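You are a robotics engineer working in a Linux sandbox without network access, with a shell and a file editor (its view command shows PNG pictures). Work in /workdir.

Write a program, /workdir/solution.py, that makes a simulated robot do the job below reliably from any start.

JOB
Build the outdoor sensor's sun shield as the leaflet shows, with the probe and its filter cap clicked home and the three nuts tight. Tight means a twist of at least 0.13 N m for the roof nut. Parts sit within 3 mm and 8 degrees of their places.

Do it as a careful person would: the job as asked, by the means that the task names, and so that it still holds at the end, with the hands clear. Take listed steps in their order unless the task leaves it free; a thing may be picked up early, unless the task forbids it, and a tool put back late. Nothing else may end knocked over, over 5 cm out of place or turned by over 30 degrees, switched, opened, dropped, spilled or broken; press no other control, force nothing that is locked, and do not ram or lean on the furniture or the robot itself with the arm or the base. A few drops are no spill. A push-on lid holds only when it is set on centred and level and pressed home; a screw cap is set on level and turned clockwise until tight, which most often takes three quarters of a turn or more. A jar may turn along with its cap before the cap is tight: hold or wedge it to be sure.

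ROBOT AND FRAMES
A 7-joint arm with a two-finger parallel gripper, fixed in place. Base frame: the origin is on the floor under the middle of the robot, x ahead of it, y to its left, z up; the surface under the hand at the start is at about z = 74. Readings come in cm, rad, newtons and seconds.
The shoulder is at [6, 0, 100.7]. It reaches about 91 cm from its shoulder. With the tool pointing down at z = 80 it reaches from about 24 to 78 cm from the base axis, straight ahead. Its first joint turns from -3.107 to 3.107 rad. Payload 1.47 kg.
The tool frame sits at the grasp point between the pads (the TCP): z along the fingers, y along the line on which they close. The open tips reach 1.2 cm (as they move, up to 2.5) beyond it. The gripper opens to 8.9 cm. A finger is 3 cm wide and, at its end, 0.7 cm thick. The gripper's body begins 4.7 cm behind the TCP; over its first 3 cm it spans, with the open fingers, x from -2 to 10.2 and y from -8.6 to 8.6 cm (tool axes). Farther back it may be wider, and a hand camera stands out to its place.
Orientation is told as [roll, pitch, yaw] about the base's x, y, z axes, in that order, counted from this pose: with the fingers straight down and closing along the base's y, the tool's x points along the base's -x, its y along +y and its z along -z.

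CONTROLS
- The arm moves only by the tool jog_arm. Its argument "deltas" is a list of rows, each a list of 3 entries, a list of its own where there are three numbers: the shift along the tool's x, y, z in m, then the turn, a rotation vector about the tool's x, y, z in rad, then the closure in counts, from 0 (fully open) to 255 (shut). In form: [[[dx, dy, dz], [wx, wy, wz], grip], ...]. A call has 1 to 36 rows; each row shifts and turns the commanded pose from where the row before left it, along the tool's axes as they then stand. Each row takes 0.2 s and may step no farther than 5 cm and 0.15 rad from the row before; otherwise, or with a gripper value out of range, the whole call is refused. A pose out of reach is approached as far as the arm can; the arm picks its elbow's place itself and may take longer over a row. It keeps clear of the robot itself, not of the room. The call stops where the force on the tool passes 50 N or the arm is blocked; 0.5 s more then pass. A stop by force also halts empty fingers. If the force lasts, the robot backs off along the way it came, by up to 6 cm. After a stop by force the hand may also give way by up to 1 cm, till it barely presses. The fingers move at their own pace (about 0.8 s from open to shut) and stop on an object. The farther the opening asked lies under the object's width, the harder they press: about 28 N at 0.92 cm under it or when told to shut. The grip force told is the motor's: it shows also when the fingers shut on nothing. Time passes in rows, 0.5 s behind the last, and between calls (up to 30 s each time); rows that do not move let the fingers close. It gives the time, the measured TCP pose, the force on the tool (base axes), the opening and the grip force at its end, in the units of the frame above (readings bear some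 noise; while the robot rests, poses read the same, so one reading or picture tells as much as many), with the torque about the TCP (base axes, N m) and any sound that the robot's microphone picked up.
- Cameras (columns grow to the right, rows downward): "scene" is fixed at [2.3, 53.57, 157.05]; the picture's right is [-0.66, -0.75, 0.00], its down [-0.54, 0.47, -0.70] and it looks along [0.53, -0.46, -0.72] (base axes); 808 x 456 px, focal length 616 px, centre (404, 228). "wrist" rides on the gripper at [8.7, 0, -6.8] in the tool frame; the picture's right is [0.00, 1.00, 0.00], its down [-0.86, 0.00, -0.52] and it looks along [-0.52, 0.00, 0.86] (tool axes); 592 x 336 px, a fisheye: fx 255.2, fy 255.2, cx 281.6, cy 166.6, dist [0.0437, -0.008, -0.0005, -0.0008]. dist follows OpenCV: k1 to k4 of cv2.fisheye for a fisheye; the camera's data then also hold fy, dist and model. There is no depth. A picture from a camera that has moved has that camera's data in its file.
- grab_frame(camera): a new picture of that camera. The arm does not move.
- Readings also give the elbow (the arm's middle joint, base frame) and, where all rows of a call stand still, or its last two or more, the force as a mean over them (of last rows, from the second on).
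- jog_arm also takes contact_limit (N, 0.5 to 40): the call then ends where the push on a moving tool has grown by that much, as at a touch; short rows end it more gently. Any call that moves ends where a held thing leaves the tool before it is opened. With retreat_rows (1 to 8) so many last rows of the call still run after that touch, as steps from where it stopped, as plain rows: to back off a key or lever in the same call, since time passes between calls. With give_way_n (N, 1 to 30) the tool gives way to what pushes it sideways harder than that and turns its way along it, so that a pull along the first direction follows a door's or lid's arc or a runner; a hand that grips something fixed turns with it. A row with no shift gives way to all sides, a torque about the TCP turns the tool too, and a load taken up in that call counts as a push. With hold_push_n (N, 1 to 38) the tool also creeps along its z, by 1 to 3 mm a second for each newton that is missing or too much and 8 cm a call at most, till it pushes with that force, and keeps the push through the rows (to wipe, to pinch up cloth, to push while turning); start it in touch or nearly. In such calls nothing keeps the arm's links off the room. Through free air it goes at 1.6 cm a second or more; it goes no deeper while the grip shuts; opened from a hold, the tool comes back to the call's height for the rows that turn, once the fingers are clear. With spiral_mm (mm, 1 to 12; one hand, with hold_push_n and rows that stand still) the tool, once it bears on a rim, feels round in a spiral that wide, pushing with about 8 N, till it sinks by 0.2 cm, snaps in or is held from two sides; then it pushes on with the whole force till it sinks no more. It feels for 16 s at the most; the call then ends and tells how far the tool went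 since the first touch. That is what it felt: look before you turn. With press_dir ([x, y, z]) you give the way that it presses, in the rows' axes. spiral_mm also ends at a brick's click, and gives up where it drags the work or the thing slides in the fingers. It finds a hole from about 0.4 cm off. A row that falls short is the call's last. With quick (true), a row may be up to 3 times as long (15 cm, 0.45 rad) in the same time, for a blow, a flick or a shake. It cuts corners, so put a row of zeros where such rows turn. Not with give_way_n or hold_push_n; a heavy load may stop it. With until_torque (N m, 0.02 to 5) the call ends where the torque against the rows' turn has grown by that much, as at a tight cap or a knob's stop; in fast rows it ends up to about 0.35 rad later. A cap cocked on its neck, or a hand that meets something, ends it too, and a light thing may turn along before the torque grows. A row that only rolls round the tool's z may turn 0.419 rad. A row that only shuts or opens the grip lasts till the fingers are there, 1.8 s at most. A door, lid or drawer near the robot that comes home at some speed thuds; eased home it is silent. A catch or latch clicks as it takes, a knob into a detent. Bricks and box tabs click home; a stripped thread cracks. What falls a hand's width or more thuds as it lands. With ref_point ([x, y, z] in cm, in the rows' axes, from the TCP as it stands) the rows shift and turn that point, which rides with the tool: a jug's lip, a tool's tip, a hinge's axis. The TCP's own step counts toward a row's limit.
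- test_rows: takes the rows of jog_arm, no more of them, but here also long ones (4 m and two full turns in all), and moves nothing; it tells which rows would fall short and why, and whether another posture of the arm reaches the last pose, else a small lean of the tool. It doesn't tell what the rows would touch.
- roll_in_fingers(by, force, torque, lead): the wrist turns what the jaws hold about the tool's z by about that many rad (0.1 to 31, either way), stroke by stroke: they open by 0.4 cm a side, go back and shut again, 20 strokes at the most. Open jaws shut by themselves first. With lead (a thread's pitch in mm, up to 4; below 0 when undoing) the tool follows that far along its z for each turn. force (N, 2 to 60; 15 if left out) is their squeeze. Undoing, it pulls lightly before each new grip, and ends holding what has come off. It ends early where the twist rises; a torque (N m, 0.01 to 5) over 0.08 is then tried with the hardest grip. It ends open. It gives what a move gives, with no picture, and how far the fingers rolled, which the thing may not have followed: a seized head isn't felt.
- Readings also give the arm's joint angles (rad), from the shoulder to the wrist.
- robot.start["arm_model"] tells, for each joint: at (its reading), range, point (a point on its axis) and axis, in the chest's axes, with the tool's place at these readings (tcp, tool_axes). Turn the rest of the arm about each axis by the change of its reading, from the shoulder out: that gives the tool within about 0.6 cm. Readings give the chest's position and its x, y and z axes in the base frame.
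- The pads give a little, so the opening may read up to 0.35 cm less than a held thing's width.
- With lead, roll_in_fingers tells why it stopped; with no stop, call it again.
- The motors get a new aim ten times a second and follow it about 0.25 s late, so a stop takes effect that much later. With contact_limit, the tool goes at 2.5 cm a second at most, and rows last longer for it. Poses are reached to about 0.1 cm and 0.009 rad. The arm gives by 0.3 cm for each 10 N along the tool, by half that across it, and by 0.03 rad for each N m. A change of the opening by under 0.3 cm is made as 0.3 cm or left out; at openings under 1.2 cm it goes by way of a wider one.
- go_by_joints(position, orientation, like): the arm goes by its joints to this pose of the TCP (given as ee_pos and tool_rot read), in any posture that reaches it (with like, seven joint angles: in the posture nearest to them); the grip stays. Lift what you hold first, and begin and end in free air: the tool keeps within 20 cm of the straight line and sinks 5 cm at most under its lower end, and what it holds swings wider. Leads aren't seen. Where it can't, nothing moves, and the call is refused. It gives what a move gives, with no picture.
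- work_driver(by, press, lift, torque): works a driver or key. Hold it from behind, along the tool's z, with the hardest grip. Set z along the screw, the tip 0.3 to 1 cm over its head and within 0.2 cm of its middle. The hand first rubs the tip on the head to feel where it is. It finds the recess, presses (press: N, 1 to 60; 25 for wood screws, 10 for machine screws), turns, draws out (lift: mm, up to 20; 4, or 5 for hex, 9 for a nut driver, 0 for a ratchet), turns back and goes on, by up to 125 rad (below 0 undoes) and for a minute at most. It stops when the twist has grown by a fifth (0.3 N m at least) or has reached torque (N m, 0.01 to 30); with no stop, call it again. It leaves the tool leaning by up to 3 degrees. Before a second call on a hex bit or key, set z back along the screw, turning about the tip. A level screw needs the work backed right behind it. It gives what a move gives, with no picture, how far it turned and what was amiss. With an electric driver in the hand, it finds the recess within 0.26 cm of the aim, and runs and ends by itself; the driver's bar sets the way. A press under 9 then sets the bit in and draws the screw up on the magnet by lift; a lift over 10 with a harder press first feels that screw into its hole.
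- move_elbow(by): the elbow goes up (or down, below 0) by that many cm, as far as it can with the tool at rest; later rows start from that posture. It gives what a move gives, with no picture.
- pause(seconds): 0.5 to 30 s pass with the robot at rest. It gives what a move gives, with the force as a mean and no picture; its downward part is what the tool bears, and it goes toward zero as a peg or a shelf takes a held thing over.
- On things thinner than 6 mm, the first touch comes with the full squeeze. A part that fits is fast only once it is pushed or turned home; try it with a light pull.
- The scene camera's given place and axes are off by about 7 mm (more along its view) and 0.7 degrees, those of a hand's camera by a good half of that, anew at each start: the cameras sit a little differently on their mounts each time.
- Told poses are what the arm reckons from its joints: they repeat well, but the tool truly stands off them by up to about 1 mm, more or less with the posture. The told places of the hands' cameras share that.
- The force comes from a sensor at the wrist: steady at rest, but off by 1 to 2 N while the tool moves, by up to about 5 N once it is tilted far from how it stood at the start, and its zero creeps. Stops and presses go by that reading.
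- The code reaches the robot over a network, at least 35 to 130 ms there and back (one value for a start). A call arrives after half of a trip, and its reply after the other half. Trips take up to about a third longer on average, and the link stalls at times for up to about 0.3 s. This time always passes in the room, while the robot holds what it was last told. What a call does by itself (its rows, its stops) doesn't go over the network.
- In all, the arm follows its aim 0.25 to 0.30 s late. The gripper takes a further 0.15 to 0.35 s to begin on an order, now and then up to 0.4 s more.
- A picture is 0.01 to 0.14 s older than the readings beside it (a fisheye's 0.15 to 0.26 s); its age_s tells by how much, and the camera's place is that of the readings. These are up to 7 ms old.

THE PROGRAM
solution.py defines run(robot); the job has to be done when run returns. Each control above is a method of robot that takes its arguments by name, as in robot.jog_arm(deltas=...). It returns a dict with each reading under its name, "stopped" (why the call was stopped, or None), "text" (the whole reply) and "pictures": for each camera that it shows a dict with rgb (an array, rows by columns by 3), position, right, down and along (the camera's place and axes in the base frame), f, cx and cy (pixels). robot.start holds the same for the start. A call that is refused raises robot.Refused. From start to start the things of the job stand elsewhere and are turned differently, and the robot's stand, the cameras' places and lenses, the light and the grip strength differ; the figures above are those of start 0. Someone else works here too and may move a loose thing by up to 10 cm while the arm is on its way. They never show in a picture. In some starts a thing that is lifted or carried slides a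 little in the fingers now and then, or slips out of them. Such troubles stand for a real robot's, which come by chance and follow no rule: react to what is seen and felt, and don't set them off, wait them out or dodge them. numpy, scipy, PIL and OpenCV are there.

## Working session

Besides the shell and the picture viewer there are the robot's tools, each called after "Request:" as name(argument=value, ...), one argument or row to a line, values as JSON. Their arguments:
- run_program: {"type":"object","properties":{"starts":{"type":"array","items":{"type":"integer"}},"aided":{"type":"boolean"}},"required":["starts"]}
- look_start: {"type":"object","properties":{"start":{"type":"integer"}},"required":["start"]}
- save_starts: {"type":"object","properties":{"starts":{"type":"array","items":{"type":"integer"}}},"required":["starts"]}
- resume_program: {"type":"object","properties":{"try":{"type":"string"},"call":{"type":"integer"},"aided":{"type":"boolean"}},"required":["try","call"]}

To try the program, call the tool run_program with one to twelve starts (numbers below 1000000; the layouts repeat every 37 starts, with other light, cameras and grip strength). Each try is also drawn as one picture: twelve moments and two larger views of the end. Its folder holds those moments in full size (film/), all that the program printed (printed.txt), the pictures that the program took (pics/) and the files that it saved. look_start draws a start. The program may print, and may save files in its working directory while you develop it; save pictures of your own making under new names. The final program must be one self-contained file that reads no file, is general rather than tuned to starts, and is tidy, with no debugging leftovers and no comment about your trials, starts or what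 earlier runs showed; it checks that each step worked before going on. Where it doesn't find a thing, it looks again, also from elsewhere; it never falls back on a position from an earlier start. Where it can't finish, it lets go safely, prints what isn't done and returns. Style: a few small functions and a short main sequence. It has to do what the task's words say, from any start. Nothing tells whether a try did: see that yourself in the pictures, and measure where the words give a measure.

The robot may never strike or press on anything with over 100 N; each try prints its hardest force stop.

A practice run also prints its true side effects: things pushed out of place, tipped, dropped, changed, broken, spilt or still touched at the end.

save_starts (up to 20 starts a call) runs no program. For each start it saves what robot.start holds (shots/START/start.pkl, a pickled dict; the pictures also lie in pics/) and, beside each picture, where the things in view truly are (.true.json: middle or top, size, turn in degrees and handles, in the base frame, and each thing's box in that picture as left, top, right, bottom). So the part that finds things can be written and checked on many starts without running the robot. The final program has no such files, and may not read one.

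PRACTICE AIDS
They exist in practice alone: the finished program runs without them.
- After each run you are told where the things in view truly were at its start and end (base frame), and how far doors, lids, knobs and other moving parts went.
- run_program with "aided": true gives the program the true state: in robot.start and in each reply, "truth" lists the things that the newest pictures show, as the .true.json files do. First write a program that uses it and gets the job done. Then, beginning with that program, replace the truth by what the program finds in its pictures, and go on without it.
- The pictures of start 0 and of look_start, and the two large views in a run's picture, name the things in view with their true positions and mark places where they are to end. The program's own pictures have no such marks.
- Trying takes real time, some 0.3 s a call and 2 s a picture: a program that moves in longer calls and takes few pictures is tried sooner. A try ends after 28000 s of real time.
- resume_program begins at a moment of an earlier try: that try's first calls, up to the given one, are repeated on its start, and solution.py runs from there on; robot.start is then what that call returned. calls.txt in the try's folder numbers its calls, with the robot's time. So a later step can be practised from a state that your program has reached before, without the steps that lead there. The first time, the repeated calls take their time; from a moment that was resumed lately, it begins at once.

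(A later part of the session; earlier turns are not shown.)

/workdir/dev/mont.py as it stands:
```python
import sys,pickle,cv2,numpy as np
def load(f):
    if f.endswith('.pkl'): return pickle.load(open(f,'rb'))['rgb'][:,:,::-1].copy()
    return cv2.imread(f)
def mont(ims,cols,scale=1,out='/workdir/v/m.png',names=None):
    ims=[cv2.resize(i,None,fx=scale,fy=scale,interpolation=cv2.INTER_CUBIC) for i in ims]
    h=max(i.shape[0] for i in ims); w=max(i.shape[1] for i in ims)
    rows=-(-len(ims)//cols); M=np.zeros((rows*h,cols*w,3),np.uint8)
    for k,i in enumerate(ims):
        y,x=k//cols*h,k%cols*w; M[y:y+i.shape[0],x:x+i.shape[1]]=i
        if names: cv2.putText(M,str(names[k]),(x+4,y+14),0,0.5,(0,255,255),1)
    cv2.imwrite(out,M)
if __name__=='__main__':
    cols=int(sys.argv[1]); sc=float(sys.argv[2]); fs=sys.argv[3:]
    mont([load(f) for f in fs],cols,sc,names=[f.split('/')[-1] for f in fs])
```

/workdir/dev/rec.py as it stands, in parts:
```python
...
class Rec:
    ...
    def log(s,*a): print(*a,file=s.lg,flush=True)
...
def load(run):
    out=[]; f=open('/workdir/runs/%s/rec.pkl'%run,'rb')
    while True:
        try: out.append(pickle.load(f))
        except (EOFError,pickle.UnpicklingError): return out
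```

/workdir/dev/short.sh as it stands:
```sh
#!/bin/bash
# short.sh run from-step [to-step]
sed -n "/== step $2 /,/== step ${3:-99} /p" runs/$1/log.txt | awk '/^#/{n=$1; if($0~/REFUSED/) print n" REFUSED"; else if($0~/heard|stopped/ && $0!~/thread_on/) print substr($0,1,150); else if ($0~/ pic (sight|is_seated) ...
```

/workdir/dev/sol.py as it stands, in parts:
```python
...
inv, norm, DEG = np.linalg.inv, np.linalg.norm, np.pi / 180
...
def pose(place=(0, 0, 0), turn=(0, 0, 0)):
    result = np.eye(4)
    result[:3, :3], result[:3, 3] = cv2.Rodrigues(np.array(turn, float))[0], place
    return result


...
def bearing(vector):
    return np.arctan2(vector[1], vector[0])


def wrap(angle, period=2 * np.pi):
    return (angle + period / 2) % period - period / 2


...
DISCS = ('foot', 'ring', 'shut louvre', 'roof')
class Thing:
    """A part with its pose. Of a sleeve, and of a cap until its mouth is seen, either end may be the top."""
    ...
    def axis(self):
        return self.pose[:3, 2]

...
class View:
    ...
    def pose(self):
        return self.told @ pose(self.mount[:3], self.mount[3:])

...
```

```bash
cd /workdir; for s in 1 9 8 18; do echo "=== $s"; dev/short.sh 017_start$s 2 13 | grep -v '> held\|== step' | cut -c1-260 | sed -E 's/ T \[.*//' | grep -v '^ *$' | head -70; done | cut -c1-230
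```

```text
=== 1
 > place 0.77 55.67
 > foot 0.83 [55.82 -3.94 75.02] [-0.06 0.06 0.04] [0.04 -0.03 1.5]
f   [-0.01 -0.04 -0.73] [0. 0.1 0.1]
#275 > foot 0.75 [55.81 -3.9 75.11] [-0.01 0.05 0.09] [0.07 0.13 0.72]
 > placed ring 0.72 [-0.02 -0. -0.05]
 > place 0.71 -61.8
 > foot 0.57 [55.76 -3.85 75.] [-0.04 0.04 -0.12] [-0.08 -0.15 -0.42]
f   [0.03 0.03 -0.64] [-0.2 0.2 0.2]
#307 > foot 0.79 [55.75 -3.91 75.15] [-0.02 -0.06 0.16] [0.13 0.1 0.11]
 > placed ring 0.7 [-0.02 0.04 0.02]
 > place 0.75 -62.2
 > foot 0.57 [55.76 -3.95 75.04] [0.02 -0.03 -0.11] [-0.16 -0.12 0.9]
f   [-0.03 0.02 -0.7] [-0.3 0.2 0.2]
#338 > foot 0.76 [55.82 -3.86 75.08] [0.06 0.09 0.04] [0.19 -0. -0.77]
 > placed ring 0.71 [0.06 0.04 0.06]
 > place 0.74 -62.08
 > foot 0.6 [55.82 -3.84 75.03] [0. 0.01 -0.05] [-0.17 0.02 1.55]
f   [0.05 -0.07 -0.23] [-0.5 0. 0.7]f   [0.03 -0.06 -0.26] [0.1 0.2 0.7]f   [-0.08 0.01 -0.72] [0.1 0. -0.1]
#380 > foot 0.74 [55.78 -3.85 75.04] [-0.04 -0. 0.01] [0.02 -0.05 -0.94]
 > placed ring 0.71 [-0. 0.02 0.03]
 > place 0.75 -61.63
 > foot 0.61 [55.81 -3.87 74.98] [0.02 -0.03 -0.06] [0. 0.06 0.87]
f   [-0.02 -0.02 -0.35] [-0.3 0.2 -0.2]f   [0.1 -0.04 -0.17] [-0.4 0.3 0.6]f   [-0.02 0.04 -0.75] [-0.1 -0.1 0.]
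#420 > foot 0.77 [55.72 -3.9 75.1] [-0.09 -0.02 0.12] [0.01 0.07 -1.77]
 > placed ring 0.68 [-0.04 0.01 -0.02]
 > place 0.79 -57.5
 > foot 0.65 [55.74 -3.89 75.04] [0.02 0.01 -0.06] [-0.05 -0.12 0.41]
f   [0.03 -0.03 -0.6] [-0.1 0. 0.]
#450 > foot 0.74 [55.78 -3.95 75.03] [0.04 -0.06 -0.02] [0.03 0.05 -0.3]
 > placed ring 0.71 [-0.01 0.01 -0.]
 > place 0.7 -62.31
 > foot 0.42 [55.79 -3.91 75.] [0.01 0.04 -0.02] [0.02 0. 0.]
f   [0.02 0.02 -0.27] [-0.8 0.6 0.8]f   [0.1 -0. -0.24] [-0.2 0.4 0.6]f   [-0.06 0.05 -0.78] [0. -0.1 0.2]
#493 > foot 0.68 [55.74 -3.84 75.] [-0.05 0.07 0.] [-0.02 -0.02 0.38]
 > placed shut louvre 0.66 [-0.01 0.01 -0.02]
 > place 1.76 -16.88
 > foot 0.64 [55.74 -3.89 75.03] [0. -0.06 0.02] [-0.04 -0.11 -0.38]
f   [-0.02 0.06 -0.68] [0.1 -0.1 0.1]
#526 > foot 0.6 [55.75 -3.88 75.05] [0.01 0.01 0.03] [0. 0.03 -0.05]
 > placed sleeve 0.73 [0. 0.01 -0.14]
 > place 1.62 -17.14
 > foot 0.7 [55.71 -3.88 75.07] [-0.04 -0. 0.02] [0. 0.03 0.86]
f   [-0.04 -0.01 -0.26] [-0.5 0.1 0.1]f   [0.03 -0. -0.22] [0. 0.4 0.5]f   [-0.09 -0.02 -0.7] [0.3 0.3 0.]
#573 > foot 0.67 [55.72 -3.89 75.06] [0.02 -0. -0.] [0.02 0.03 -0.5]
 > placed sleeve 0.78 [-0. -0.01 0.09]
 > place 1.63 -16.88
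 > foot 0.65 [55.73 -3.93 75.06] [0. -0.04 -0.] [-0.01 0. 0.14]
f   [0.02 -0.03 -0.34] [-0.1 0.1 0.1]f   [0.15 -0.1 -0.11] [-0.3 0.3 0.3]f   [-0.11 -0.01 -0.73] [0. 0.1 0.]
#621 > foot 0.59 [55.76 -3.9 75.01] [0.04 0.02 -0.05] [0.03 -0. -0.13]
 > placed sleeve 0.71 [0. -0.04 0.07]
 > place 0.74 -61.63
 > foot 0.44 [55.78 -3.85 75.01] [0.02 0.05 -0.01] [-0.05 0.01 -0.]
f   [0.01 -0.01 -0.68] [-0.1 -0.2 -0.3]
#647 > foot 0.63 [55.76 -3.89 75.04] [-0.02 -0.04 0.03] [0.04 -0.01 -0.71]
 > placed roof 0.51 [0. -0. -0.01]
=== 9
 > place 0.73 -59.91
 > foot 0.77 [56.98 -9.93 75.] [-0.1 0.1 0.01] [0.09 0.18 -0.37]
f   [0.05 -0.01 -0.75] [-0.3 -0.4 0.]
#200 jog grip<let_go t316 231609 [56.52, -9.29, 89.44] F [0.1, -0.2, 0.3] w 5.47 {'heard': 'thud'}
#202 > foot 0.75 [56.98 -9.92 74.99] [-0.01 0.02 -0.02] [0.02 0.15 0.06]
 > placed ring 0.72 [-0.02 0.02 -0.06]
 > place 0.71 -59.79
 > foot 0.61 [56.94 -9.88 75.03] [-0.04 0.03 0.04] [-0.04 -0.16 -0.08]
f   [0.03 0.02 -0.65] [-0.1 0.1 0.4]
#232 > foot 0.76 [56.94 -9.97 74.95] [0. -0.09 -0.08] [-0. 0.17 -0.15]
 > placed ring 0.68 [-0.01 0. -0.03]
 > place 0.66 -59.91
 > foot 0.54 [56.96 -9.99 75.03] [0.03 -0.02 0.08] [0.02 -0.17 -0.46]
f   [0.01 0.08 -0.46] [-0.2 -0.1 0.5]f   [0.01 -0.06 -0.36] [-0.2 0.7 0.4]f   [0.01 0.09 -0.48] [-0.2 0.6 -0.2]f   [0.14 0.06 -0.44] [-0.3 0. 0.6]
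 > foot 0.55 [56.96 -9.96 74.99] [-0. 0.03 -0.03] [0.01 0.01 -0.35]
f   [-0. 0.04 -0.48] [0.3 0.9 1.2]f   [0.07 -0.11 -0.28] [-1.1 1.8 0.7]f   [0.06 -0.02 -0.41] [-0.7 0.6 0.6]f   [-0.04 0.16 -0.53] [1.6 0.4 1.5]f   [0.07 0.05 -0.52] [-0.2 0.2 0.3]
 > foot 0.5 [56.94 -9.98 74.98] [-0.02 -0.02 -0.01] [-0. 0.02 0.41]
f   [-0.08 0.09 -0.48] [0.5 0.5 0.9]f   [-0.03 0.06 -0.56] [1.7 2.6 -0.9]
 !! ring: it does not go on; looking again
 > place 0.67 -60.71
 > foot 0.53 [57. -9.97 74.99] [-0.04 0.04 0.] [0.01 -0.02 0.27]
f   [0.03 0.04 -0.71] [0.1 0.1 0.]
#367 > foot 0.77 [56.95 -9.94 74.95] [-0.06 0.03 -0.03] [-0.06 0.2 0.16]
 > placed ring 0.7 [-0.01 0.01 -0.03]
 > place 0.71 -60.19
 > foot 0.53 [56.99 -9.97 75.03] [0.05 -0.03 0.07] [0.04 -0.21 -0.73]
f   [-0.01 0.06 -0.48] [0.2 -0.2 -0.1]f   [-0.01 0.02 -0.55] [-0.1 -0.2 -0.3]f   [-0.02 0.11 -0.69] [0.9 -0.3 -0.2]
#408 > foot 0.78 [56.97 -9.95 74.94] [-0.02 0.02 -0.09] [-0.01 0.14 0.64]
 > placed ring 0.71 [-0. -0.01 -0.04]
 > place 0.72 -60.19
 > foot 0.57 [56.95 -9.96 75.01] [-0.02 -0.01 0.07] [0.02 -0.12 -0.09]
f   [-0. 0.03 -0.38] [0. 0.1 0.]f   [0.06 -0.01 -0.3] [0. -0.2 0.8]f   [-0.07 0.11 -0.72] [0.1 -0.3 0.2]
#450 > foot 0.76 [56.97 -9.95 74.95] [0.02 0. -0.07] [-0.02 0.02 -0.17]
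 > placed ring 0.69 [-0.01 -0.01 -0.04]
#469 jog put_down<build<run t686 234017 [63.22, 18.29, 79.98] F [-0.1, 0.1, 0.1] w 1.2 STOP 4: the held thing left the tool; the commanded p
 > place 0.67 -60.65
 > foot 0.55 [56.95 -9.93 75.02] [-0.02 0.02 0.07] [0.01 -0.04 0.09]
f   [0.06 0.03 -0.69] [0.7 0.1 -0.2]
#499 > foot 0.72 [56.93 -9.97 74.86] [-0.03 -0.03 -0.15] [-0.03 0.1 -0.32]
 > placed ring 0.69 [-0.01 -0.01 -0.02]
 !! shut louvre: it slipped out of the fingers; looking again
 > place 0.69 -60.6
 > foot 0.36 [56.97 -9.96 75.] [0.04 0.08 0.14] [0.04 -0.11 0.]
f   [0.05 0.03 -0.37] [0.1 0.2 0.5]f   [0.08 0.02 -0.33] [-0.6 0.2 1.1]f   [-0.06 0.11 -0.73] [0.5 0.1 0.1]
#586 > foot 0.57 [56.93 -9.93 74.87] [-0.04 0.03 -0.13] [-0.06 0.03 0.46]
 > placed shut louvre 0.64 [-0. -0.05 -0.08]
 > place 2.0 14.39
 > foot 0.55 [56.96 -9.97 74.94] [0.03 -0.04 0.07] [0.07 -0.11 -0.05]
f   [0.02 -0.05 -0.59] [1.2 0.3 -0.5]f   [0.04 0.01 -0.68] [0. 0.1 0.3]
#627 > foot 0.59 [56.98 -9.97 74.94] [0.01 -0. 0.] [0.01 -0.02 -0.03]
 > placed sleeve 0.7 [0. -0.05 -0.15]
 > place 1.78 -0.44
 > foot 0.6 [56.91 -9.98 74.96] [-0.07 -0. 0.02] [-0.05 0.07 0.36]
f   [0.09 0.05 0.74] [-0.4 0. 0.6]f   [0.16 -0.01 0.69] [0.3 0. -0.1]f   [-0.12 0.02 0.77] [-0.2 -0.1 0.3]f   [-0. 0.09 0.77] [0. 0.1 0.1]
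 > foot 0.6 [56.87 -9.95 75.] [-0.04 0.03 0.04] [0.01 0.02 0.68]
f   [0.04 -0.14 0.68] [0.3 -0.2 -0.1]f   [0.18 -0.03 0.65] [-0.4 0. 0.2]f   [-0.09 0.04 0.24] [3.6 0.4 -4.1]f   [-0.13 -0.02 0.2] [-0.4 -0.2 0.7]f   [0.28 0.08 0.34] [5.1 0.4 -6.]
 > foot 0.58 [56.88 -9.93 74.97] [0.01 0.02 -0.03] [-0.02 -0. -0.95]
f   [0.17 0.05 0.42] [0. -0.2 -0.1]f   [-0.02 -0.07 0.23] [0.7 0. -1.8]
 !! sleeve: it does not go on; looking again
 > place 2.09 14.7
 > foot 0.61 [56.98 -9.94 74.92] [-0.12 -0. -0.05] [0.03 -0.02 1.3]
f   [0.05 -0. -0.22] [2.2 -0.1 -0.8]f   [0.08 0.1 -0.69] [0.1 0.4 -0.1]
#769 > foot 0.56 [56.96 -9.94 74.93] [-0.02 0. 0.01] [0.01 -0.01 0.02]
 > placed sleeve 0.73 [0.01 0.03 -0.08]
 > place 2.27 15.98
 > foot 0.73 [56.93 -10.08 74.96] [-0.03 -0.14 0.03] [-0.02 0.08 -1.53]
f   [0.01 0.02 -0.68] [0.4 -0.2 0.1]
#800 > foot 0.68 [56.99 -9.99 74.94] [0.06 0.09 -0.02] [-0.02 -0. 0.04]
 > placed sleeve 0.67 [-0.01 -0.03 0.]
 > place 0.71 -60.6
=== 8
 > place 0.67 -61.63
 > foot 0.71 [56.66 -11.34 75.] [-0.07 0.15 -0.02] [0.04 0.01 1.35]
f   [-0.01 -0.01 -0.7] [0.4 0.5 0.1]
#230 > foot 0.65 [56.65 -11.34 75.03] [-0.02 -0. 0.03] [0.07 0.23 0.36]
 > placed ring 0.65 [-0.03 0.02 -0.01]
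 > place 0.65 -59.91
 > foot 0.8 [56.38 -11.02 75.] [-0.26 0.32 -0.03] [-0.09 -0.2 -1.03]
f   [-0.01 0.05 -0.01] [0.1 0.2 0.9]f   [0.01 -0.06 0.02] [0. 0.1 0.8]f   [-0.03 0.11 0.] [-0.1 -0.1 0.5]f   [0.04 -0.03 0.] [0.1 0.4 1.]
 > foot 0.73 [56.42 -10.98 74.99] [0.03 0.05 -0.01] [0.01 -0.02 0.32]
f   [-0.08 0.04 0.] [0.1 -0.1 1.1]f   [0.15 -0.12 -0.27] [0.1 -0.9 0.4]f   [-0.06 0.12 -0.01] [0. -0.1 0.9]f   [0.18 -0.12 -0.28] [0.3 -0.6 0.8]f   [-0.03 -0.02 -0.05] [0.3 -1. 0.6]
 > foot 0.82 [56.43 -11.01 74.99] [0.02 -0.03 0.] [-0. 0.01 0.04]
f   [0.06 -0.15 -0.26] [1.6 -1.6 1.4]f   [0.14 -0.21 -0.49] [1.1 0.1 -0.1]
 !! ring: it does not go on; looking again
 > place 0.69 -59.22
 > foot 0.74 [56.4 -10.99 75.] [-0.27 0.33 0.01] [-0.01 0.01 -1.5]
f   [0.1 -0.08 -0.18] [0.6 -0.7 0.4]f   [0.08 -0.12 -0.22] [1.3 -1.7 1.]f   [0.14 -0.15 -0.33] [0.2 -0.7 1.]f   [0.07 -0.06 -0.19] [0.8 -1.3 0.8]
 > foot 0.75 [56.47 -11. 74.98] [0.06 -0.01 -0.02] [0.01 -0. -0.84]
f   [0.14 -0.16 -0.28] [0.2 -0.9 0.6]f   [-0.02 -0.16 -0.22] [1.2 -2. 1.6]f   [0.06 -0.19 -0.4] [0.7 0.3 0.6]f   [0.22 -0.26 -0.78] [0.3 -0.2 -0.1]
#418 > foot 0.55 [56.42 -11.03 74.99] [-0.05 -0.03 0.01] [0.05 0.06 0.13]
 > placed ring 0.33 [0. 0.03 -0.51]
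 !! ring: it is not in its place; looking again
 > place 0.68 -61.97
 > foot 0.72 [56.46 -11.03 74.98] [0.25 0.02 -0.01] [-0.02 -0.09 2.58]
f   [0.04 -0.11 -0.2] [0.2 -0.7 0.9]f   [0.01 -0.12 -0.23] [0.4 -1.1 0.6]f   [-0.06 0.1 -0.01] [0.3 -0.1 0.8]f   [0.08 -0.12 -0.26] [0.1 -0.6 1.2]
 > foot 0.71 [56.45 -11. 75.03] [-0. 0.03 0.05] [-0.04 0. 0.75]
f   [-0.07 -0.12 -0.18] [0.9 -0.8 0.6]f   [0.13 -0.22 -0.41] [0.8 -1.4 2.3]
#488 > foot 0.52 [56.41 -11.04 75.] [-0.04 -0.04 -0.02] [0.05 0.1 -1.22]
 > placed ring 0.35 [-0.04 -0. 0.86]
 !! ring: it is not in its place; looking again
Traceback (most recent call last):
 File "/workdir/dev/main.py", line 25, in run
 job.build(*step)
 ~~~~~~~~~^^^^^^^
 File "/workdir/dev/sol.py", line 1243, in build
 self.take_stock()
 ~~~~~~~~~~~~~~~^^
 File "/workdir/dev/sol.py", line 959, in take_stock
 self.bench.take_stock(self.overview(), self.bench.frame[:3, 3], 55)
 ~~~~~~~~~~~~~^^
 File "/workdir/dev/sol.py", line 956, in overview
 raise GiveUp('the foot is not to be seen')
sol.GiveUp: the foot is not to be seen
=== 18
 > place 0.68 -61.11
 > foot 0.72 [57.07 -9.95 75.] [-0.08 0.02 0.04] [0.02 0.1 -2.41]
f   [-0.02 0.01 -0.24] [0.2 -0.3 0.6]f   [0.01 -0.03 -0.2] [-0.3 0.5 0.5]f   [-0.05 0.05 -0.24] [0.5 0. 0.8]f   [0.06 0.01 -0.25] [-0.2 0.1 0.4]
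 > foot 0.7 [57.04 -9.95 75.] [-0.02 0.01 0.] [0.01 -0.02 -0.26]
f   [-0.04 0.03 -0.22] [0. 1. 0.6]f   [0.1 -0.17 -0.02] [-0.3 -0.2 0.5]f   [-0.03 0.07 -0.23] [0.2 -0.3 1.]f   [0.11 -0.06 -0.05] [-0.1 -0.1 1.]f   [-0.05 0.05 -0.24] [0.5 0.2 0.8]
 > foot 0.71 [57.06 -9.97 75.01] [0.02 -0.02 0.01] [-0.01 -0.01 0.19]
f   [-0.03 -0.2 -0.02] [0. 0. 1.3]f   [-0.01 0.08 -0.24] [-0.5 -0.4 0.4]
 !! ring: it does not go on; looking again
 > place 0.7 -59.91
 > foot 0.78 [57.1 -9.97 75.03] [-0.04 -0.02 0.03] [-0.02 0. 0.36]
f   [0.01 -0. -0.7] [0. -0.4 -0.2]
#356 > foot 0.78 [57.11 -10.02 75.08] [0.01 -0.05 0.04] [-0.04 -0.03 -0.76]
 > placed ring 0.73 [-0.03 0.01 -0.08]
 > place 0.7 -60.43
 > foot 0.86 [56.92 -9.65 75.] [-0.19 0.37 -0.08] [0.06 0.04 -0.32]
f   [0.06 -0.1 -0.25] [0.1 -0.6 0.2]f   [0.04 -0.06 -0.37] [0.1 -0.5 0.1]f   [-0.01 -0.03 -0.14] [0.9 -2.5 -0.6]f   [0.03 -0.04 -0.54] [1. -2.3 -0.5]
 > foot 0.88 [56.91 -9.68 74.99] [-0.01 -0.03 -0.] [0.01 -0.01 1.06]
f   [0.08 -0.14 -0.66] [1.2 -1.9 -0.2]
#412 > foot 0.63 [56.9 -9.64 74.92] [-0.01 0.04 -0.08] [-0.01 -0.03 -0.98]
 > placed ring 0.4 [0.02 -0.02 -0.53]
 !! ring: it is not in its place; looking again
 > place 0.64 -42.43
 > foot 0.37 [57.08 -9.94 75.] [-0.11 0.07 0.08] [-0. 0.05 -1.05]
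f   [-0.03 -0.02 -0.68] [0.1 0.3 0.]
#445 jog lower<fit_part t614 233500 [56.55, -9.55, 93.48] F [-1.4, 0.0, 0.7] w 4.88 STOP 5
#448 > foot 0.18 [57.11 -9.95 75.03] [0.03 -0.01 0.03] [-0.06 -0.02 -2.11]
 > placed ring 0.26 [-0.01 -0.04 -0.11]
 !! ring: it is not in its place; looking again
 > place 0.58 -45.41
 > foot 0.26 [57.09 -9.88 75.01] [-0.09 0.16 0.01] [-0.01 0.01 -1.15]
f   [0.05 0.01 0.18] [-0.2 0.3 1.2]f   [0.02 -0.05 0.19] [0. -1.5 -0.1]f   [-0.07 0.09 0.19] [-0.1 -0.1 1.]f   [0.16 0.1 0.21] [-0.2 0. 0.9]
 > foot 0.6 [56.92 -9.71 75.01] [-0.16 0.18 0.] [-0.02 0.03 -4.47]
f   [-0.1 -0.08 0.17] [-0.2 0. 0.6]f   [0.12 -0.18 0.2] [0.1 0.5 0.8]f   [-0.11 0.1 0.17] [0.1 0.1 0.7]f   [0.18 -0.02 0.17] [-0.2 -0.3 0.3]f   [-0.09 0. 0.17] [-0.1 0. 0.6]
 > foot 0.64 [56.86 -9.73 75.] [-0.07 -0.03 -0.01] [0.03 -0.02 -1.58]
f   [-0.03 -0.12 0.22] [0.2 0.2 0.2]f   [0.05 0.11 0.23] [0.2 0.4 0.5]
 !! ring: it does not go on; looking again
 > place 0.55 -2.1
 > foot 0.54 [56.73 -10.02 75.] [-0.42 -0.01 0.01] [-0.01 -0.01 -0.24]
f   [0.04 -0.04 0.17] [0.2 0.1 0.8]f   [0.12 0.04 0.16] [0. 0. 0.6]f   [-0.11 -0.03 0.18] [-0.1 0.1 1.]f   [0.01 0.14 0.2] [-0.3 -0.1 1.]
 > foot 0.55 [56.68 -10.04 75.] [-0.04 -0.02 0.] [0. 0. 0.15]
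f   [0.06 -0.14 0.19] [0.1 -0.1 0.7]f   [0.24 -0.02 0.2] [-0.1 -0.1 0.8]f   [-0.1 0.03 0.18] [0. -0.1 0.7]f   [0.15 0.09 0.19] [-0.3 0. 1.1]f   [-0.1 -0.15 0.2] [0. 0.2 1.1]
 > foot 0.55 [56.7 -10.02 75.01] [0.02 0.01 0.] [-0.01 -0. -0.5]
f   [0.11 -0.18 0.18] [0.1 0. 0.5]f   [-0.08 0.09 0.21] [-0.2 0. 1.1]
 !! ring: it does not go on; looking again
#668 jog put_down<build t866 235445 [64.75, 7.43, 78.96] F [-1.4, -0.1, 0.6] w 4.88 STOP 4
 > place 0.64 -43.12
 > foot 0.33 [57.07 -10. 75.01] [-0.13 0.03 0.] [0.01 -0.01 0.7]
f   [-0. 0.02 0.81] [0. 0. -1.2]f   [0.09 -0.08 0.89] [0.2 0.1 0.2]f   [-0.09 0.03 0.26] [-0.1 0.1 0.5]f   [0.06 -0.03 0.24] [-0.2 0.1 0.6]
 > foot 0.38 [57.05 -10.04 75.01] [-0.02 -0.04 -0.] [0.01 -0. 1.64]
f   [-0.04 -0.04 0.23] [0.2 0. 0.7]f   [0.02 -0.08 0.24] [0. 0.1 0.8]f   [-0.15 0.13 0.23] [-0.1 0.1 1.]f   [0.23 -0.06 0.23] [0.1 0.1 0.7]f   [-0.06 -0.02 0.24] [-0.1 -0.3 0.7]
 > foot 0.53 [56.77 -9.75 75.01] [-0.28 0.29 0.] [-0.01 0.01 -0.31]
f   [0.01 -0.15 0.27] [0.7 0.2 -1.6]f   [0.02 0.12 0.25] [-0.9 -0.3 -2.3]
 !! ring: it does not go on; looking again
#773 jog put_down<build<run t990 000743 [64.76, 7.42, 80.51] F [-2.0, 0.1, 1.0] w 4.88 STOP 3
 > place 0.71 32.81
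 > foot 0.55 [56.78 -10.36 75.] [0.13 -0.66 -0.] [-0.01 0. -0.29]
f   [0.07 0.08 -0.72] [-0.1 0.1 0.2]
#857 jog lower<fit_part t1134 001615 [56.38, -10.65, 93.38] F [-1.2, -0.2, 1.0] w 4.88 STOP 5
#860 > foot 0.24 [56.81 -10.34 75.02] [0.03 0.02 0.01] [0.02 -0.02 -0.91]
 > placed ring 0.15 [0.01 0.01 -0.81]
 !! ring: it is not in its place; looking again
Traceback (most recent call last):
 File "/workdir/dev/main.py", line 25, in run
 job.build(*step)
 ~~~~~~~~~^^^^^^^
 File "/workdir/dev/sol.py", line 1245, in build
 if self.pick(kind):
 ~~~~~~~~~^^^^^^
 File "/workdir/dev/sol.py", line 1032, in pick
 arm, bench, (part, grasp) = self.arm, self.bench, self.hover(kind)
```

```bash
cd /workdir; cat > dev/t18.py <<'EOF'
from h import *
for s in sys.argv[1:]:
    D=pickle.load(open('data/017_start%s.pkl'%s,'rb'))
    for d in D:
        if d['what']=='see_foot' and 2<=d['step']<=12:
            f=d['after']['bench'].built[0]; h=d['after']['held']; T=[t for t in d['truth'] if t['name']=='shield foot']
            if not T: continue
            t=T[0]; out='%s st%d #%d %-9s foot %s yaw %+.1f'%(s,d['step'],d['n'],d['by'],(f.pose[:2,3]-t['centre'][:2]).round(2),wrap(bearing(f.pose[:3,0])-(t['yaw']+90)*DEG,120*DEG)/DEG)
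            out+=' T %s %.1f'%(t['centre'][:2],t['yaw'])
            if h is not None and h.kind in DISCS:
                P=Thing(h.kind,d['pose']@h.pose); u=min(d['truth'],key=lambda u:norm(P.middle-u['centre']))
                out+=' held %s yaw %+.1f tilt %.1f/%s'%((P.middle-u['centre'])[:2].round(2),wrap(bearing(P.pose[:3,0])-(u['yaw']+90)*DEG,120*DEG)/DEG,np.arccos(min(1,P.axis[2]))/DEG,u['tilt'])
            print(out)
EOF
python3 dev/t18.py 1 9 | head -70; python3 - <<'EOF'
import pickle
import sys; sys.path.insert(0,'/workdir/dev')
from h import *
D=pickle.load(open('/workdir/data/017_start1.pkl','rb')); print([d['truth'][:2] for d in D if d['what']=='see_foot'][8])
EOF
```

```text
1 st2 #265 sight     foot [-0.08  0.06] yaw -0.6 T [55.9, -4.0] -92.0 held [-0.12  0.06] yaw -0.0 tilt 0.2/0
1 st2 #275 is_seated foot [-0.09  0.1 ] yaw +0.1 T [55.9, -4.0] -92.0
1 st3 #297 sight     foot [-0.14  0.15] yaw -0.3 T [55.9, -4.0] -92.0 held [-0.13  0.11] yaw +0.2 tilt 0.3/0
1 st3 #307 is_seated foot [-0.15  0.09] yaw -0.2 T [55.9, -4.0] -92.0
1 st4 #328 sight     foot [-0.14  0.05] yaw +0.7 T [55.9, -4.0] -92.0 held [-0.14  0.14] yaw -0.2 tilt 0.2/0
1 st4 #338 is_seated foot [-0.08  0.14] yaw -0.1 T [55.9, -4.0] -92.0
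1 st5 #356 sight     foot [-0.08  0.16] yaw +1.5 T [55.9, -4.0] -92.0 held [-0.15  0.21] yaw -0.1 tilt 0.1/0
1 st5 #380 is_seated foot [-0.12  0.15] yaw +0.5 T [55.9, -4.0] -92.0
1 st6 #397 sight     foot [-0.09  0.13] yaw +1.4 T [55.9, -4.0] -92.0 held [-0.06  0.15] yaw +0.6 tilt 0.3/1
1 st6 #420 is_seated foot [-0.18  0.1 ] yaw -0.4 T [55.9, -4.0] -92.0
1 st7 #440 sight     foot [-0.16  0.11] yaw +0.0 T [55.9, -4.0] -92.0 held [-0.1   0.12] yaw +0.1 tilt 0.3/0
1 st7 #450 is_seated foot [-0.12  0.05] yaw -0.3 T [55.9, -4.0] -92.0
1 st8 #469 sight     foot [-0.11  0.09] yaw -0.3 T [55.9, -4.0] -92.0 held [-0.18  0.17] yaw -0.4 tilt 0.2/0
1 st8 #493 is_seated foot [-0.16  0.16] yaw +0.1 T [55.9, -4.0] -92.0
1 st9 #516 sight     foot [-0.16  0.11] yaw -0.3 T [55.9, -4.0] -92.0
1 st9 #526 is_seated foot [-0.15  0.12] yaw -0.3 T [55.9, -4.0] -92.0
1 st10 #549 sight     foot [-0.19  0.12] yaw +0.5 T [55.9, -4.0] -92.0
1 st10 #573 is_seated foot [-0.18  0.11] yaw +0.0 T [55.9, -4.0] -92.0
1 st11 #599 sight     foot [-0.17  0.07] yaw +0.2 T [55.9, -4.0] -92.0
1 st11 #621 is_seated foot [-0.14  0.1 ] yaw +0.1 T [55.9, -4.0] -92.0
1 st12 #639 sight     foot [-0.12  0.15] yaw +0.1 T [55.9, -4.0] -92.0 held [-0.16  0.13] yaw -0.3 tilt 0.0/0
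1 st12 #647 is_seated foot [-0.14  0.11] yaw -0.7 T [55.9, -4.0] -92.0
9 st2 #192 sight     foot [-0.02  0.07] yaw -0.2 T [57.0, -10.0] -90.0 held [-0.07  0.06] yaw +0.2 tilt 0.1/1
9 st2 #202 is_seated foot [-0.02  0.08] yaw -0.1 T [57.0, -10.0] -90.0
9 st3 #223 sight     foot [-0.06  0.12] yaw -0.2 T [57.0, -10.0] -90.0 held [0.02 0.11] yaw +0.1 tilt 0.4/0
9 st3 #232 is_seated foot [-0.06  0.03] yaw -0.3 T [57.0, -10.0] -90.0
9 st4 #252 sight     foot [-0.04  0.01] yaw -0.8 T [57.0, -10.0] -90.0 held [-0.03  0.11] yaw -0.4 tilt 0.4/0
9 st4 #277 sight     foot [-0.04  0.04] yaw -1.1 T [57.0, -10.0] -90.0 held [0.   0.14] yaw +0.4 tilt 1.2/1
9 st4 #310 sight     foot [-0.06  0.02] yaw -0.7 T [57.0, -10.0] -90.0 held [0.02 0.08] yaw +0.0 tilt 0.7/0
9 st4 #357 sight     foot [0.   0.03] yaw -0.5 T [57.0, -10.0] -90.0 held [-0.03  0.09] yaw +0.2 tilt 0.1/1
9 st4 #367 is_seated foot [-0.05  0.06] yaw -0.3 T [57.0, -10.0] -90.0
9 st5 #387 sight     foot [-0.01  0.03] yaw -1.0 T [57.0, -10.0] -90.0 held [-0.06  0.13] yaw -0.0 tilt 0.7/0
9 st5 #408 is_seated foot [-0.03  0.05] yaw -0.4 T [57.0, -10.0] -90.0
9 st6 #426 sight     foot [-0.05  0.04] yaw -0.5 T [57.0, -10.0] -90.0 held [-0.02  0.08] yaw -0.4 tilt 0.2/0
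9 st6 #450 is_seated foot [-0.03  0.05] yaw -0.7 T [57.0, -10.0] -90.0
9 st7 #489 sight     foot [-0.05  0.07] yaw -0.6 T [57.0, -10.0] -90.0 held [-0.02  0.17] yaw +0.5 tilt 0.4/0
9 st7 #499 is_seated foot [-0.07  0.03] yaw -0.9 T [57.0, -10.0] -90.0
9 st8 #562 sight     foot [-0.03  0.04] yaw -0.9 T [57.0, -10.0] -90.0 held [-0.05  0.15] yaw +0.4 tilt 0.5/0
9 st8 #586 is_seated foot [-0.07  0.07] yaw -0.4 T [57.0, -10.0] -90.0
9 st9 #610 sight     foot [-0.04  0.03] yaw -0.5 T [57.0, -10.0] -90.0
9 st9 #627 is_seated foot [-0.02  0.03] yaw -0.5 T [57.0, -10.0] -90.0
9 st10 #652 sight     foot [-0.09  0.02] yaw -0.2 T [57.0, -10.0] -90.0
9 st10 #671 sight     foot [-0.13  0.05] yaw +0.5 T [57.0, -10.0] -90.0
9 st10 #700 sight     foot [-0.12  0.07] yaw -0.4 T [57.0, -10.0] -90.0
9 st10 #752 sight     foot [-0.02  0.06] yaw +0.9 T [57.0, -10.0] -90.0
9 st10 #769 is_seated foot [-0.04  0.06] yaw +0.9 T [57.0, -10.0] -90.0
9 st11 #790 sight     foot [-0.07 -0.08] yaw -0.6 T [57.0, -10.0] -90.0
9 st11 #800 is_seated foot [-0.01  0.01] yaw -0.6 T [57.0, -10.0] -90.0
9 st12 #819 sight     foot [0.01 0.15] yaw -0.6 T [57.0, -10.0] -90.0 held [-0.01  0.17] yaw +0.3 tilt 0.6/0
9 st12 #829 is_seated foot [0.04 0.02] yaw -0.1 T [57.0, -10.0] -90.0
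[{'name': 'shield foot', 'centre': [55.7, -4.1, 82.9], 'size': [11.6, 11.6, 15.8], 'yaw': -90.0, 'tilt': 0, 'foot_top_z': [75.0, 90.8]}, {'name': 'louvre ring', 'centre': [52.6, 15.9, 76.2], 'size': [10.8, 10.8, 2.4], 'yaw': -76.0, 'tilt': 0, 'foot_top_z': [75.0, 77.4]}]
```

```bash
cd /workdir; cat > dev/t19.py <<'EOF'
from h import *
import re
run=sys.argv[1]; R=load(run); a,b=int(sys.argv[2]),int(sys.argv[3]); L={int(l.split()[0][1:]):l for l in open('runs/%s/log.txt'%run) if l[0]=='#'}
for n in range(a,b):
    nm,k,o=R[n]
    if isinstance(o,str) or 'ee_pos' not in o: print(n,nm); continue
    print(n,L[n].split()[2][:22],'t%.1f'%o['time'],L[n].split()[4],o['ee_pos'],np.round(np.array(o['tool_rot'])/DEG,1),'F',o['ft_force'],'M',o['moment'],o.get('mean force',''),'w',o['width'],(o['stopped'] or '')[:25])
EOF
python3 dev/t19.py 017_start9 252 276; python3 dev/t19.py 017_start1 356 380; python3 - <<'EOF'
import sys; sys.path.insert(0,'/workdir/dev')
from h import *
R=load('017_start9'); print(R[257][2]['text']); print(R[258][2]['text'])
EOF
grep -n "roll\|== step 1[345]" runs/017_start1/log.txt | cut -c1-200
```

```text
252 grab_frame
253 creep<thread_on<fit_pa t386.8 232018 [56.51, -9.14, 95.66] [ -0.5   0.2 119.6] F [-0.3, 0.1, -0.5] M [-0.02, -0.03, 0.0]  w 4.88 
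254 creep<thread_on<fit_pa t387.9 232022 [56.46, -9.12, 95.2] [ -0.4   0.2 119.6] F [0.1, -0.2, -0.4] M [0.03, 0.02, 0.0]  w 4.88 
255 creep<thread_on<fit_pa t388.7 232025 [56.46, -9.12, 95.09] [ -0.5   0.2 119.6] F [-0.3, -0.2, 0.0] M [0.03, -0.05, 0.0]  w 4.88 
256 creep<thread_on<fit_pa t389.5 232028 [56.57, -9.15, 95.2] [ -0.5   0.2 119.6] F [-0.1, -0.4, -0.2] M [0.06, -0.01, 0.0]  w 4.88 
257 creep<thread_on<fit_pa t390.4 232031 [56.5, -9.11, 95.08] [  0.2   0.3 119.6] F [0.0, -0.1, -0.4] M [0.02, 0.01, -0.01]  w 4.88 
258 thread_on<fit_part t393.0 232040 [56.5, -9.07, 94.35] [  0.    0.3 119.7] F [-0.2, -0.2, 0.1] M [0.07, -0.01, 0.01]  w 4.88 stopped in row 9: the for
259 thread_on<fit_part<bui t394.6 232047 [56.44, -9.22, 95.68] [ -0.3  -0.1 119.7] F [-0.2, -0.1, -0.3] M [0.02, -0.01, -0.01]  w 4.88 
260 creep<thread_on<fit_pa t395.5 232050 [56.54, -9.22, 95.67] [ -0.4   0.7 119.7] F [0.0, -0.1, -0.4] M [0.02, 0.01, -0.01]  w 4.88 
261 creep<thread_on<fit_pa t396.5 232054 [56.57, -9.24, 95.21] [ -0.3  -0.1 119.7] F [-0.3, 0.0, -0.5] M [-0.01, -0.03, 0.0]  w 4.88 
262 creep<thread_on<fit_pa t397.3 232058 [56.53, -9.22, 95.2] [ -0.7   0.3 119.7] F [-0.2, 0.0, -0.3] M [0.0, -0.03, 0.02]  w 4.88 
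263 thread_on<fit_part t399.8 232111 [56.5, -9.21, 94.45] [ -0.7   0.2 119.7] F [-0.4, 0.7, 0.1] M [0.02, 0.0, 0.02]  w 4.88 stopped in row 9: the for
264 thread_on<fit_part<bui t401.5 232119 [56.49, -9.16, 95.74] [  0.    0.4 119.7] F [0.3, -0.1, -0.3] M [0.02, 0.05, -0.01]  w 4.88 
265 creep<thread_on<fit_pa t402.3 232122 [56.46, -9.05, 95.61] [ -0.7   0.2 119.7] F [0.3, -0.2, -0.3] M [0.03, 0.05, 0.0]  w 4.88 
266 creep<thread_on<fit_pa t403.3 232126 [56.49, -9.08, 95.22] [ -0.3  -0.1 119.7] F [-0.2, -0.3, -0.3] M [0.03, -0.04, -0.01]  w 4.88 
267 creep<thread_on<fit_pa t404.2 232130 [56.37, -9.04, 95.14] [ -0.3   0.7 119.7] F [-0.1, 0.1, -0.3] M [-0.02, -0.01, 0.01]  w 4.88 
268 creep<thread_on<fit_pa t405.0 232133 [56.48, -9.08, 95.11] [ -0.3  -0.1 119.7] F [-0.3, -0.2, -0.4] M [0.03, -0.03, 0.0]  w 4.88 
269 creep<thread_on<fit_pa t405.9 232136 [56.48, -9.07, 95.14] [ -0.8   0.2 119.2] F [-0.1, -0.5, -0.1] M [0.06, -0.01, 0.0]  w 4.88 
270 thread_on<fit_part t408.5 232148 [56.5, -9.06, 94.33] [ -0.7   0.2 119.2] F [-0.3, 0.1, -0.3] M [0.0, 0.0, 0.0]  w 4.88 stopped in row 9: the for
271 thread_on<fit_part<bui t410.1 232157 [56.46, -9.2, 95.78] [  0.    0.3 119.8] F [-0.1, -0.1, -0.6] M [0.01, -0.02, 0.0]  w 4.88 
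272 creep<thread_on<fit_pa t411.0 232200 [56.55, -9.15, 95.55] [ -0.7   0.2 119.7] F [-0.1, -0.1, -0.4] M [0.01, -0.01, 0.01]  w 4.88 
273 creep<thread_on<fit_pa t411.8 232202 [56.57, -9.04, 95.3] [ -0.7   0.2 119.7] F [0.1, 0.0, -0.6] M [0.0, 0.01, 0.0]  w 4.88 
274 creep<thread_on<fit_pa t412.6 232205 [56.57, -9.08, 95.09] [  0.    0.3 119.8] F [0.0, -0.3, -0.4] M [0.04, 0.0, -0.01]  w 4.88 
275 thread_on<fit_part t415.3 232216 [56.63, -9.09, 94.37] [  0.    0.3 119.8] F [-0.3, -0.3, 0.2] M [0.09, 0.01, 0.01]  w 4.88 stopped in row 9: the for
356 grab_frame
357 creep<thread_on<fit_pa t544.5 233004 [55.5, -3.26, 95.69] [ -0.1   0.  119.6] F [0.2, -0.3, -0.2] M [0.05, 0.03, 0.0]  w 4.88 
358 creep<thread_on<fit_pa t545.6 233008 [55.52, -3.27, 95.34] [  0.    0.  119.6] F [0.1, -0.2, -0.3] M [0.04, 0.03, 0.01]  w 4.88 
359 creep<thread_on<fit_pa t546.5 233012 [55.45, -3.16, 95.1] [ -0.2   0.7 119.1] F [0.1, -0.4, -0.1] M [0.06, 0.01, 0.01]  w 4.88 
360 creep<thread_on<fit_pa t547.3 233016 [55.45, -3.21, 95.21] [ -0.5   0.3 119.6] F [0.1, -0.3, -0.2] M [0.04, 0.01, 0.0]  w 4.88 
361 creep<thread_on<fit_pa t548.2 233019 [55.54, -3.29, 95.09] [ -0.1   0.  119.6] F [0.1, -0.3, -0.2] M [0.05, 0.02, 0.01]  w 4.88 
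362 thread_on<fit_part t550.1 233030 [55.53, -3.29, 94.62] [  0.    0.  119.6] F [-0.4, -0.3, 0.5] M [0.04, 0.04, -0.02]  w 4.88 stopped in row 6: the for
363 thread_on<fit_part<bui t551.6 233038 [55.5, -3.16, 95.71] [ -0.1   0.  119.1] F [0.0, -0.4, -0.5] M [0.07, 0.01, -0.02]  w 4.88 
364 creep<thread_on<fit_pa t552.5 233042 [55.51, -3.3, 95.71] [  0.2   0.5 119.6] F [0.0, -0.3, -0.2] M [0.05, 0.02, 0.0]  w 4.88 
365 creep<thread_on<fit_pa t553.5 233046 [55.51, -3.34, 95.4] [ -0.6   0.3 119.6] F [0.1, -0.2, -0.2] M [0.02, 0.02, -0.01]  w 4.88 
366 creep<thread_on<fit_pa t554.6 233050 [55.51, -3.21, 95.11] [ -0.1   0.  119.1] F [0.2, -0.3, -0.1] M [0.05, 0.04, -0.01]  w 4.88 
367 creep<thread_on<fit_pa t555.5 233054 [55.49, -3.32, 95.11] [  0.1   0.5 119.7] F [0.1, -0.2, -0.3] M [0.04, 0.02, 0.0]  w 4.88 
368 creep<thread_on<fit_pa t556.4 233057 [55.51, -3.34, 95.18] [ -0.1   0.  119.1] F [-0.1, -0.1, -0.3] M [0.03, 0.0, -0.01]  w 4.88 
369 thread_on<fit_part t558.6 233111 [55.51, -3.28, 94.59] [ -0.1   0.  119.1] F [0.0, 0.1, 0.4] M [0.06, 0.05, -0.01]  w 4.88 stopped in row 8: the for
370 thread_on<fit_part<bui t560.1 233120 [55.49, -3.34, 95.75] [ -0.2   0.1 119.6] F [-0.1, -0.3, -0.3] M [0.04, 0.0, 0.0]  w 4.88 
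371 creep<thread_on<fit_pa t561.0 233124 [55.5, -3.12, 95.65] [ -0.1   0.  119.7] F [-0.1, -0.2, -0.2] M [0.04, -0.01, 0.0]  w 4.88 
372 creep<thread_on<fit_pa t562.3 233129 [55.38, -3.1, 95.43] [ -0.4   0.8 119.1] F [0.1, -0.4, -0.1] M [0.07, 0.02, 0.0]  w 4.88 
373 creep<thread_on<fit_pa t563.1 233133 [55.47, -3.12, 95.06] [  0.   -0.1 119.6] F [0.2, -0.2, -0.3] M [0.05, 0.04, 0.0]  w 4.88 
374 creep<thread_on<fit_pa t564.0 233137 [55.47, -3.1, 95.16] [  0.   -0.1 119.6] F [0.1, -0.2, -0.2] M [0.04, 0.04, 0.0]  w 4.88 
375 creep<thread_on<fit_pa t564.9 233140 [55.38, -3.2, 95.17] [ -0.2   0.6 119.1] F [0.1, -0.3, 0.0] M [0.04, 0.02, -0.01]  w 4.88 
376 thread_on<fit_part t567.3 233150 [55.4, -3.21, 94.13] [ -0.2   0.6 119.1] F [0.2, -0.3, -0.1] M [0.04, 0.04, 0.0]  w 4.88 
377 lower<fit_part t570.7 233207 [55.45, -3.24, 89.22] [ -0.2   0.6 119.1] F [0.2, -0.3, 0.0] M [0.04, 0.03, -0.01]  w 4.88 
378 grip<let_go t571.9 233212 [55.45, -3.24, 89.22] [ -0.2   0.6 119.1] F [0.1, -0.4, 0.3] M [0.06, 0.02, -0.01] [0.18, -0.39, 0.28] w 5.39 
379 is_seated<fit_part t575.0 233221 [55.38, -3.3, 95.25] [ -0.2   0.6 119.1] F [0.2, -0.3, 0.1] M [0.03, 0.04, -0.01]  w 5.39 
time: 390.4
ee_pos: [56.5, -9.11, 95.08]
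tool_rot: [0.004, 0.005, 2.087]
ft_force: [0.0, -0.1, -0.4]
moment: [0.02, 0.01, -0.01]
width: 4.88
grip_force: 27.7
joint angles: [-0.154, 0.157, -0.024, 1.897, -0.003, 1.087, 0.88]
elbow: [15.59, -1.59, 128.8]
joints allow a turn about the tool's z of: [2.094, -4.014]
chest position: [-0.0, 0.0, 100.7]
chest axes: [[1.0, 0.0, 0.0], [0.0, 1.0, 0.0], [0.0, 0.0, 1.0]]
time: 393.0
ee_pos: [56.5, -9.07, 94.35]
tool_rot: [0.0, 0.005, 2.089]
ft_force: [-0.2, -0.2, 0.1]
moment: [0.07, -0.01, 0.01]
width: 4.88
grip_force: 27.6
joint angles: [-0.154, 0.162, -0.024, 1.913, -0.002, 1.063, 0.876]
elbow: [15.81, -1.59, 128.81]
joints allow a turn about the tool's z of: [2.094, -4.014]
chest position: [-0.0, 0.0, 100.7]
chest axes: [[1.0, 0.0, 0.0], [0.0, 1.0, 0.0], [0.0, 0.0, 1.0]]
stopped in row 9: the force on the tool changed by as much as was asked; the commanded pose now lies on the row's line, as far along as the tool got
868:== step 13 nut cpu 57
913:#684 rol tighten<fit_part<build<run<<module> t1050 003105 [59.15, -4.11, 94.45] F [0.2, -0.8, 0.0] w 3.12  {'fingers rolled': '13.998', 'strokes': '6'}
914:   > roll time: 1050.0
926:fingers rolled: 13.998
928:#685 rol tighten<fit_part<build<run<<module> t1110 004303 [59.19, -4.06, 94.25] F [0.1, -0.8, 0.0] w 3.12  {'fingers rolled': '13.998', 'strokes': '6'}
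929:   > roll time: 1109.8
941:fingers rolled: 13.998
943:#686 rol tighten<fit_part<build<run<<module> t1147 005259 [59.16, -4.15, 94.11] F [0.1, -0.8, 0.2] w 3.08 the twist at the wrist rose to the torque asked for {'fingers rolled': '8.011', 'strokes':
944:   > roll time: 1147.1
956:fingers rolled: 8.011
965:== step 14 nut cpu 62
1011:#726 rol tighten<fit_part<build<run<<module> t1273 011731 [54.19, -1.1, 94.38] F [0.2, -1.2, 0.4] w 3.12  {'fingers rolled': '13.998', 'strokes': '6'}
1012:   > roll time: 1272.8
1024:fingers rolled: 13.998
1026:#727 rol tighten<fit_part<build<run<<module> t1325 013019 [54.24, -1.07, 94.13] F [0.0, -1.1, 0.4] w 3.12  {'fingers rolled': '13.998', 'strokes': '6'}
1027:   > roll time: 1325.0
1039:fingers rolled: 13.998
1052:    arm.read(arm.robot.roll_in_fingers(by=14, force=15, torque=0.17, lead=0.8))
```

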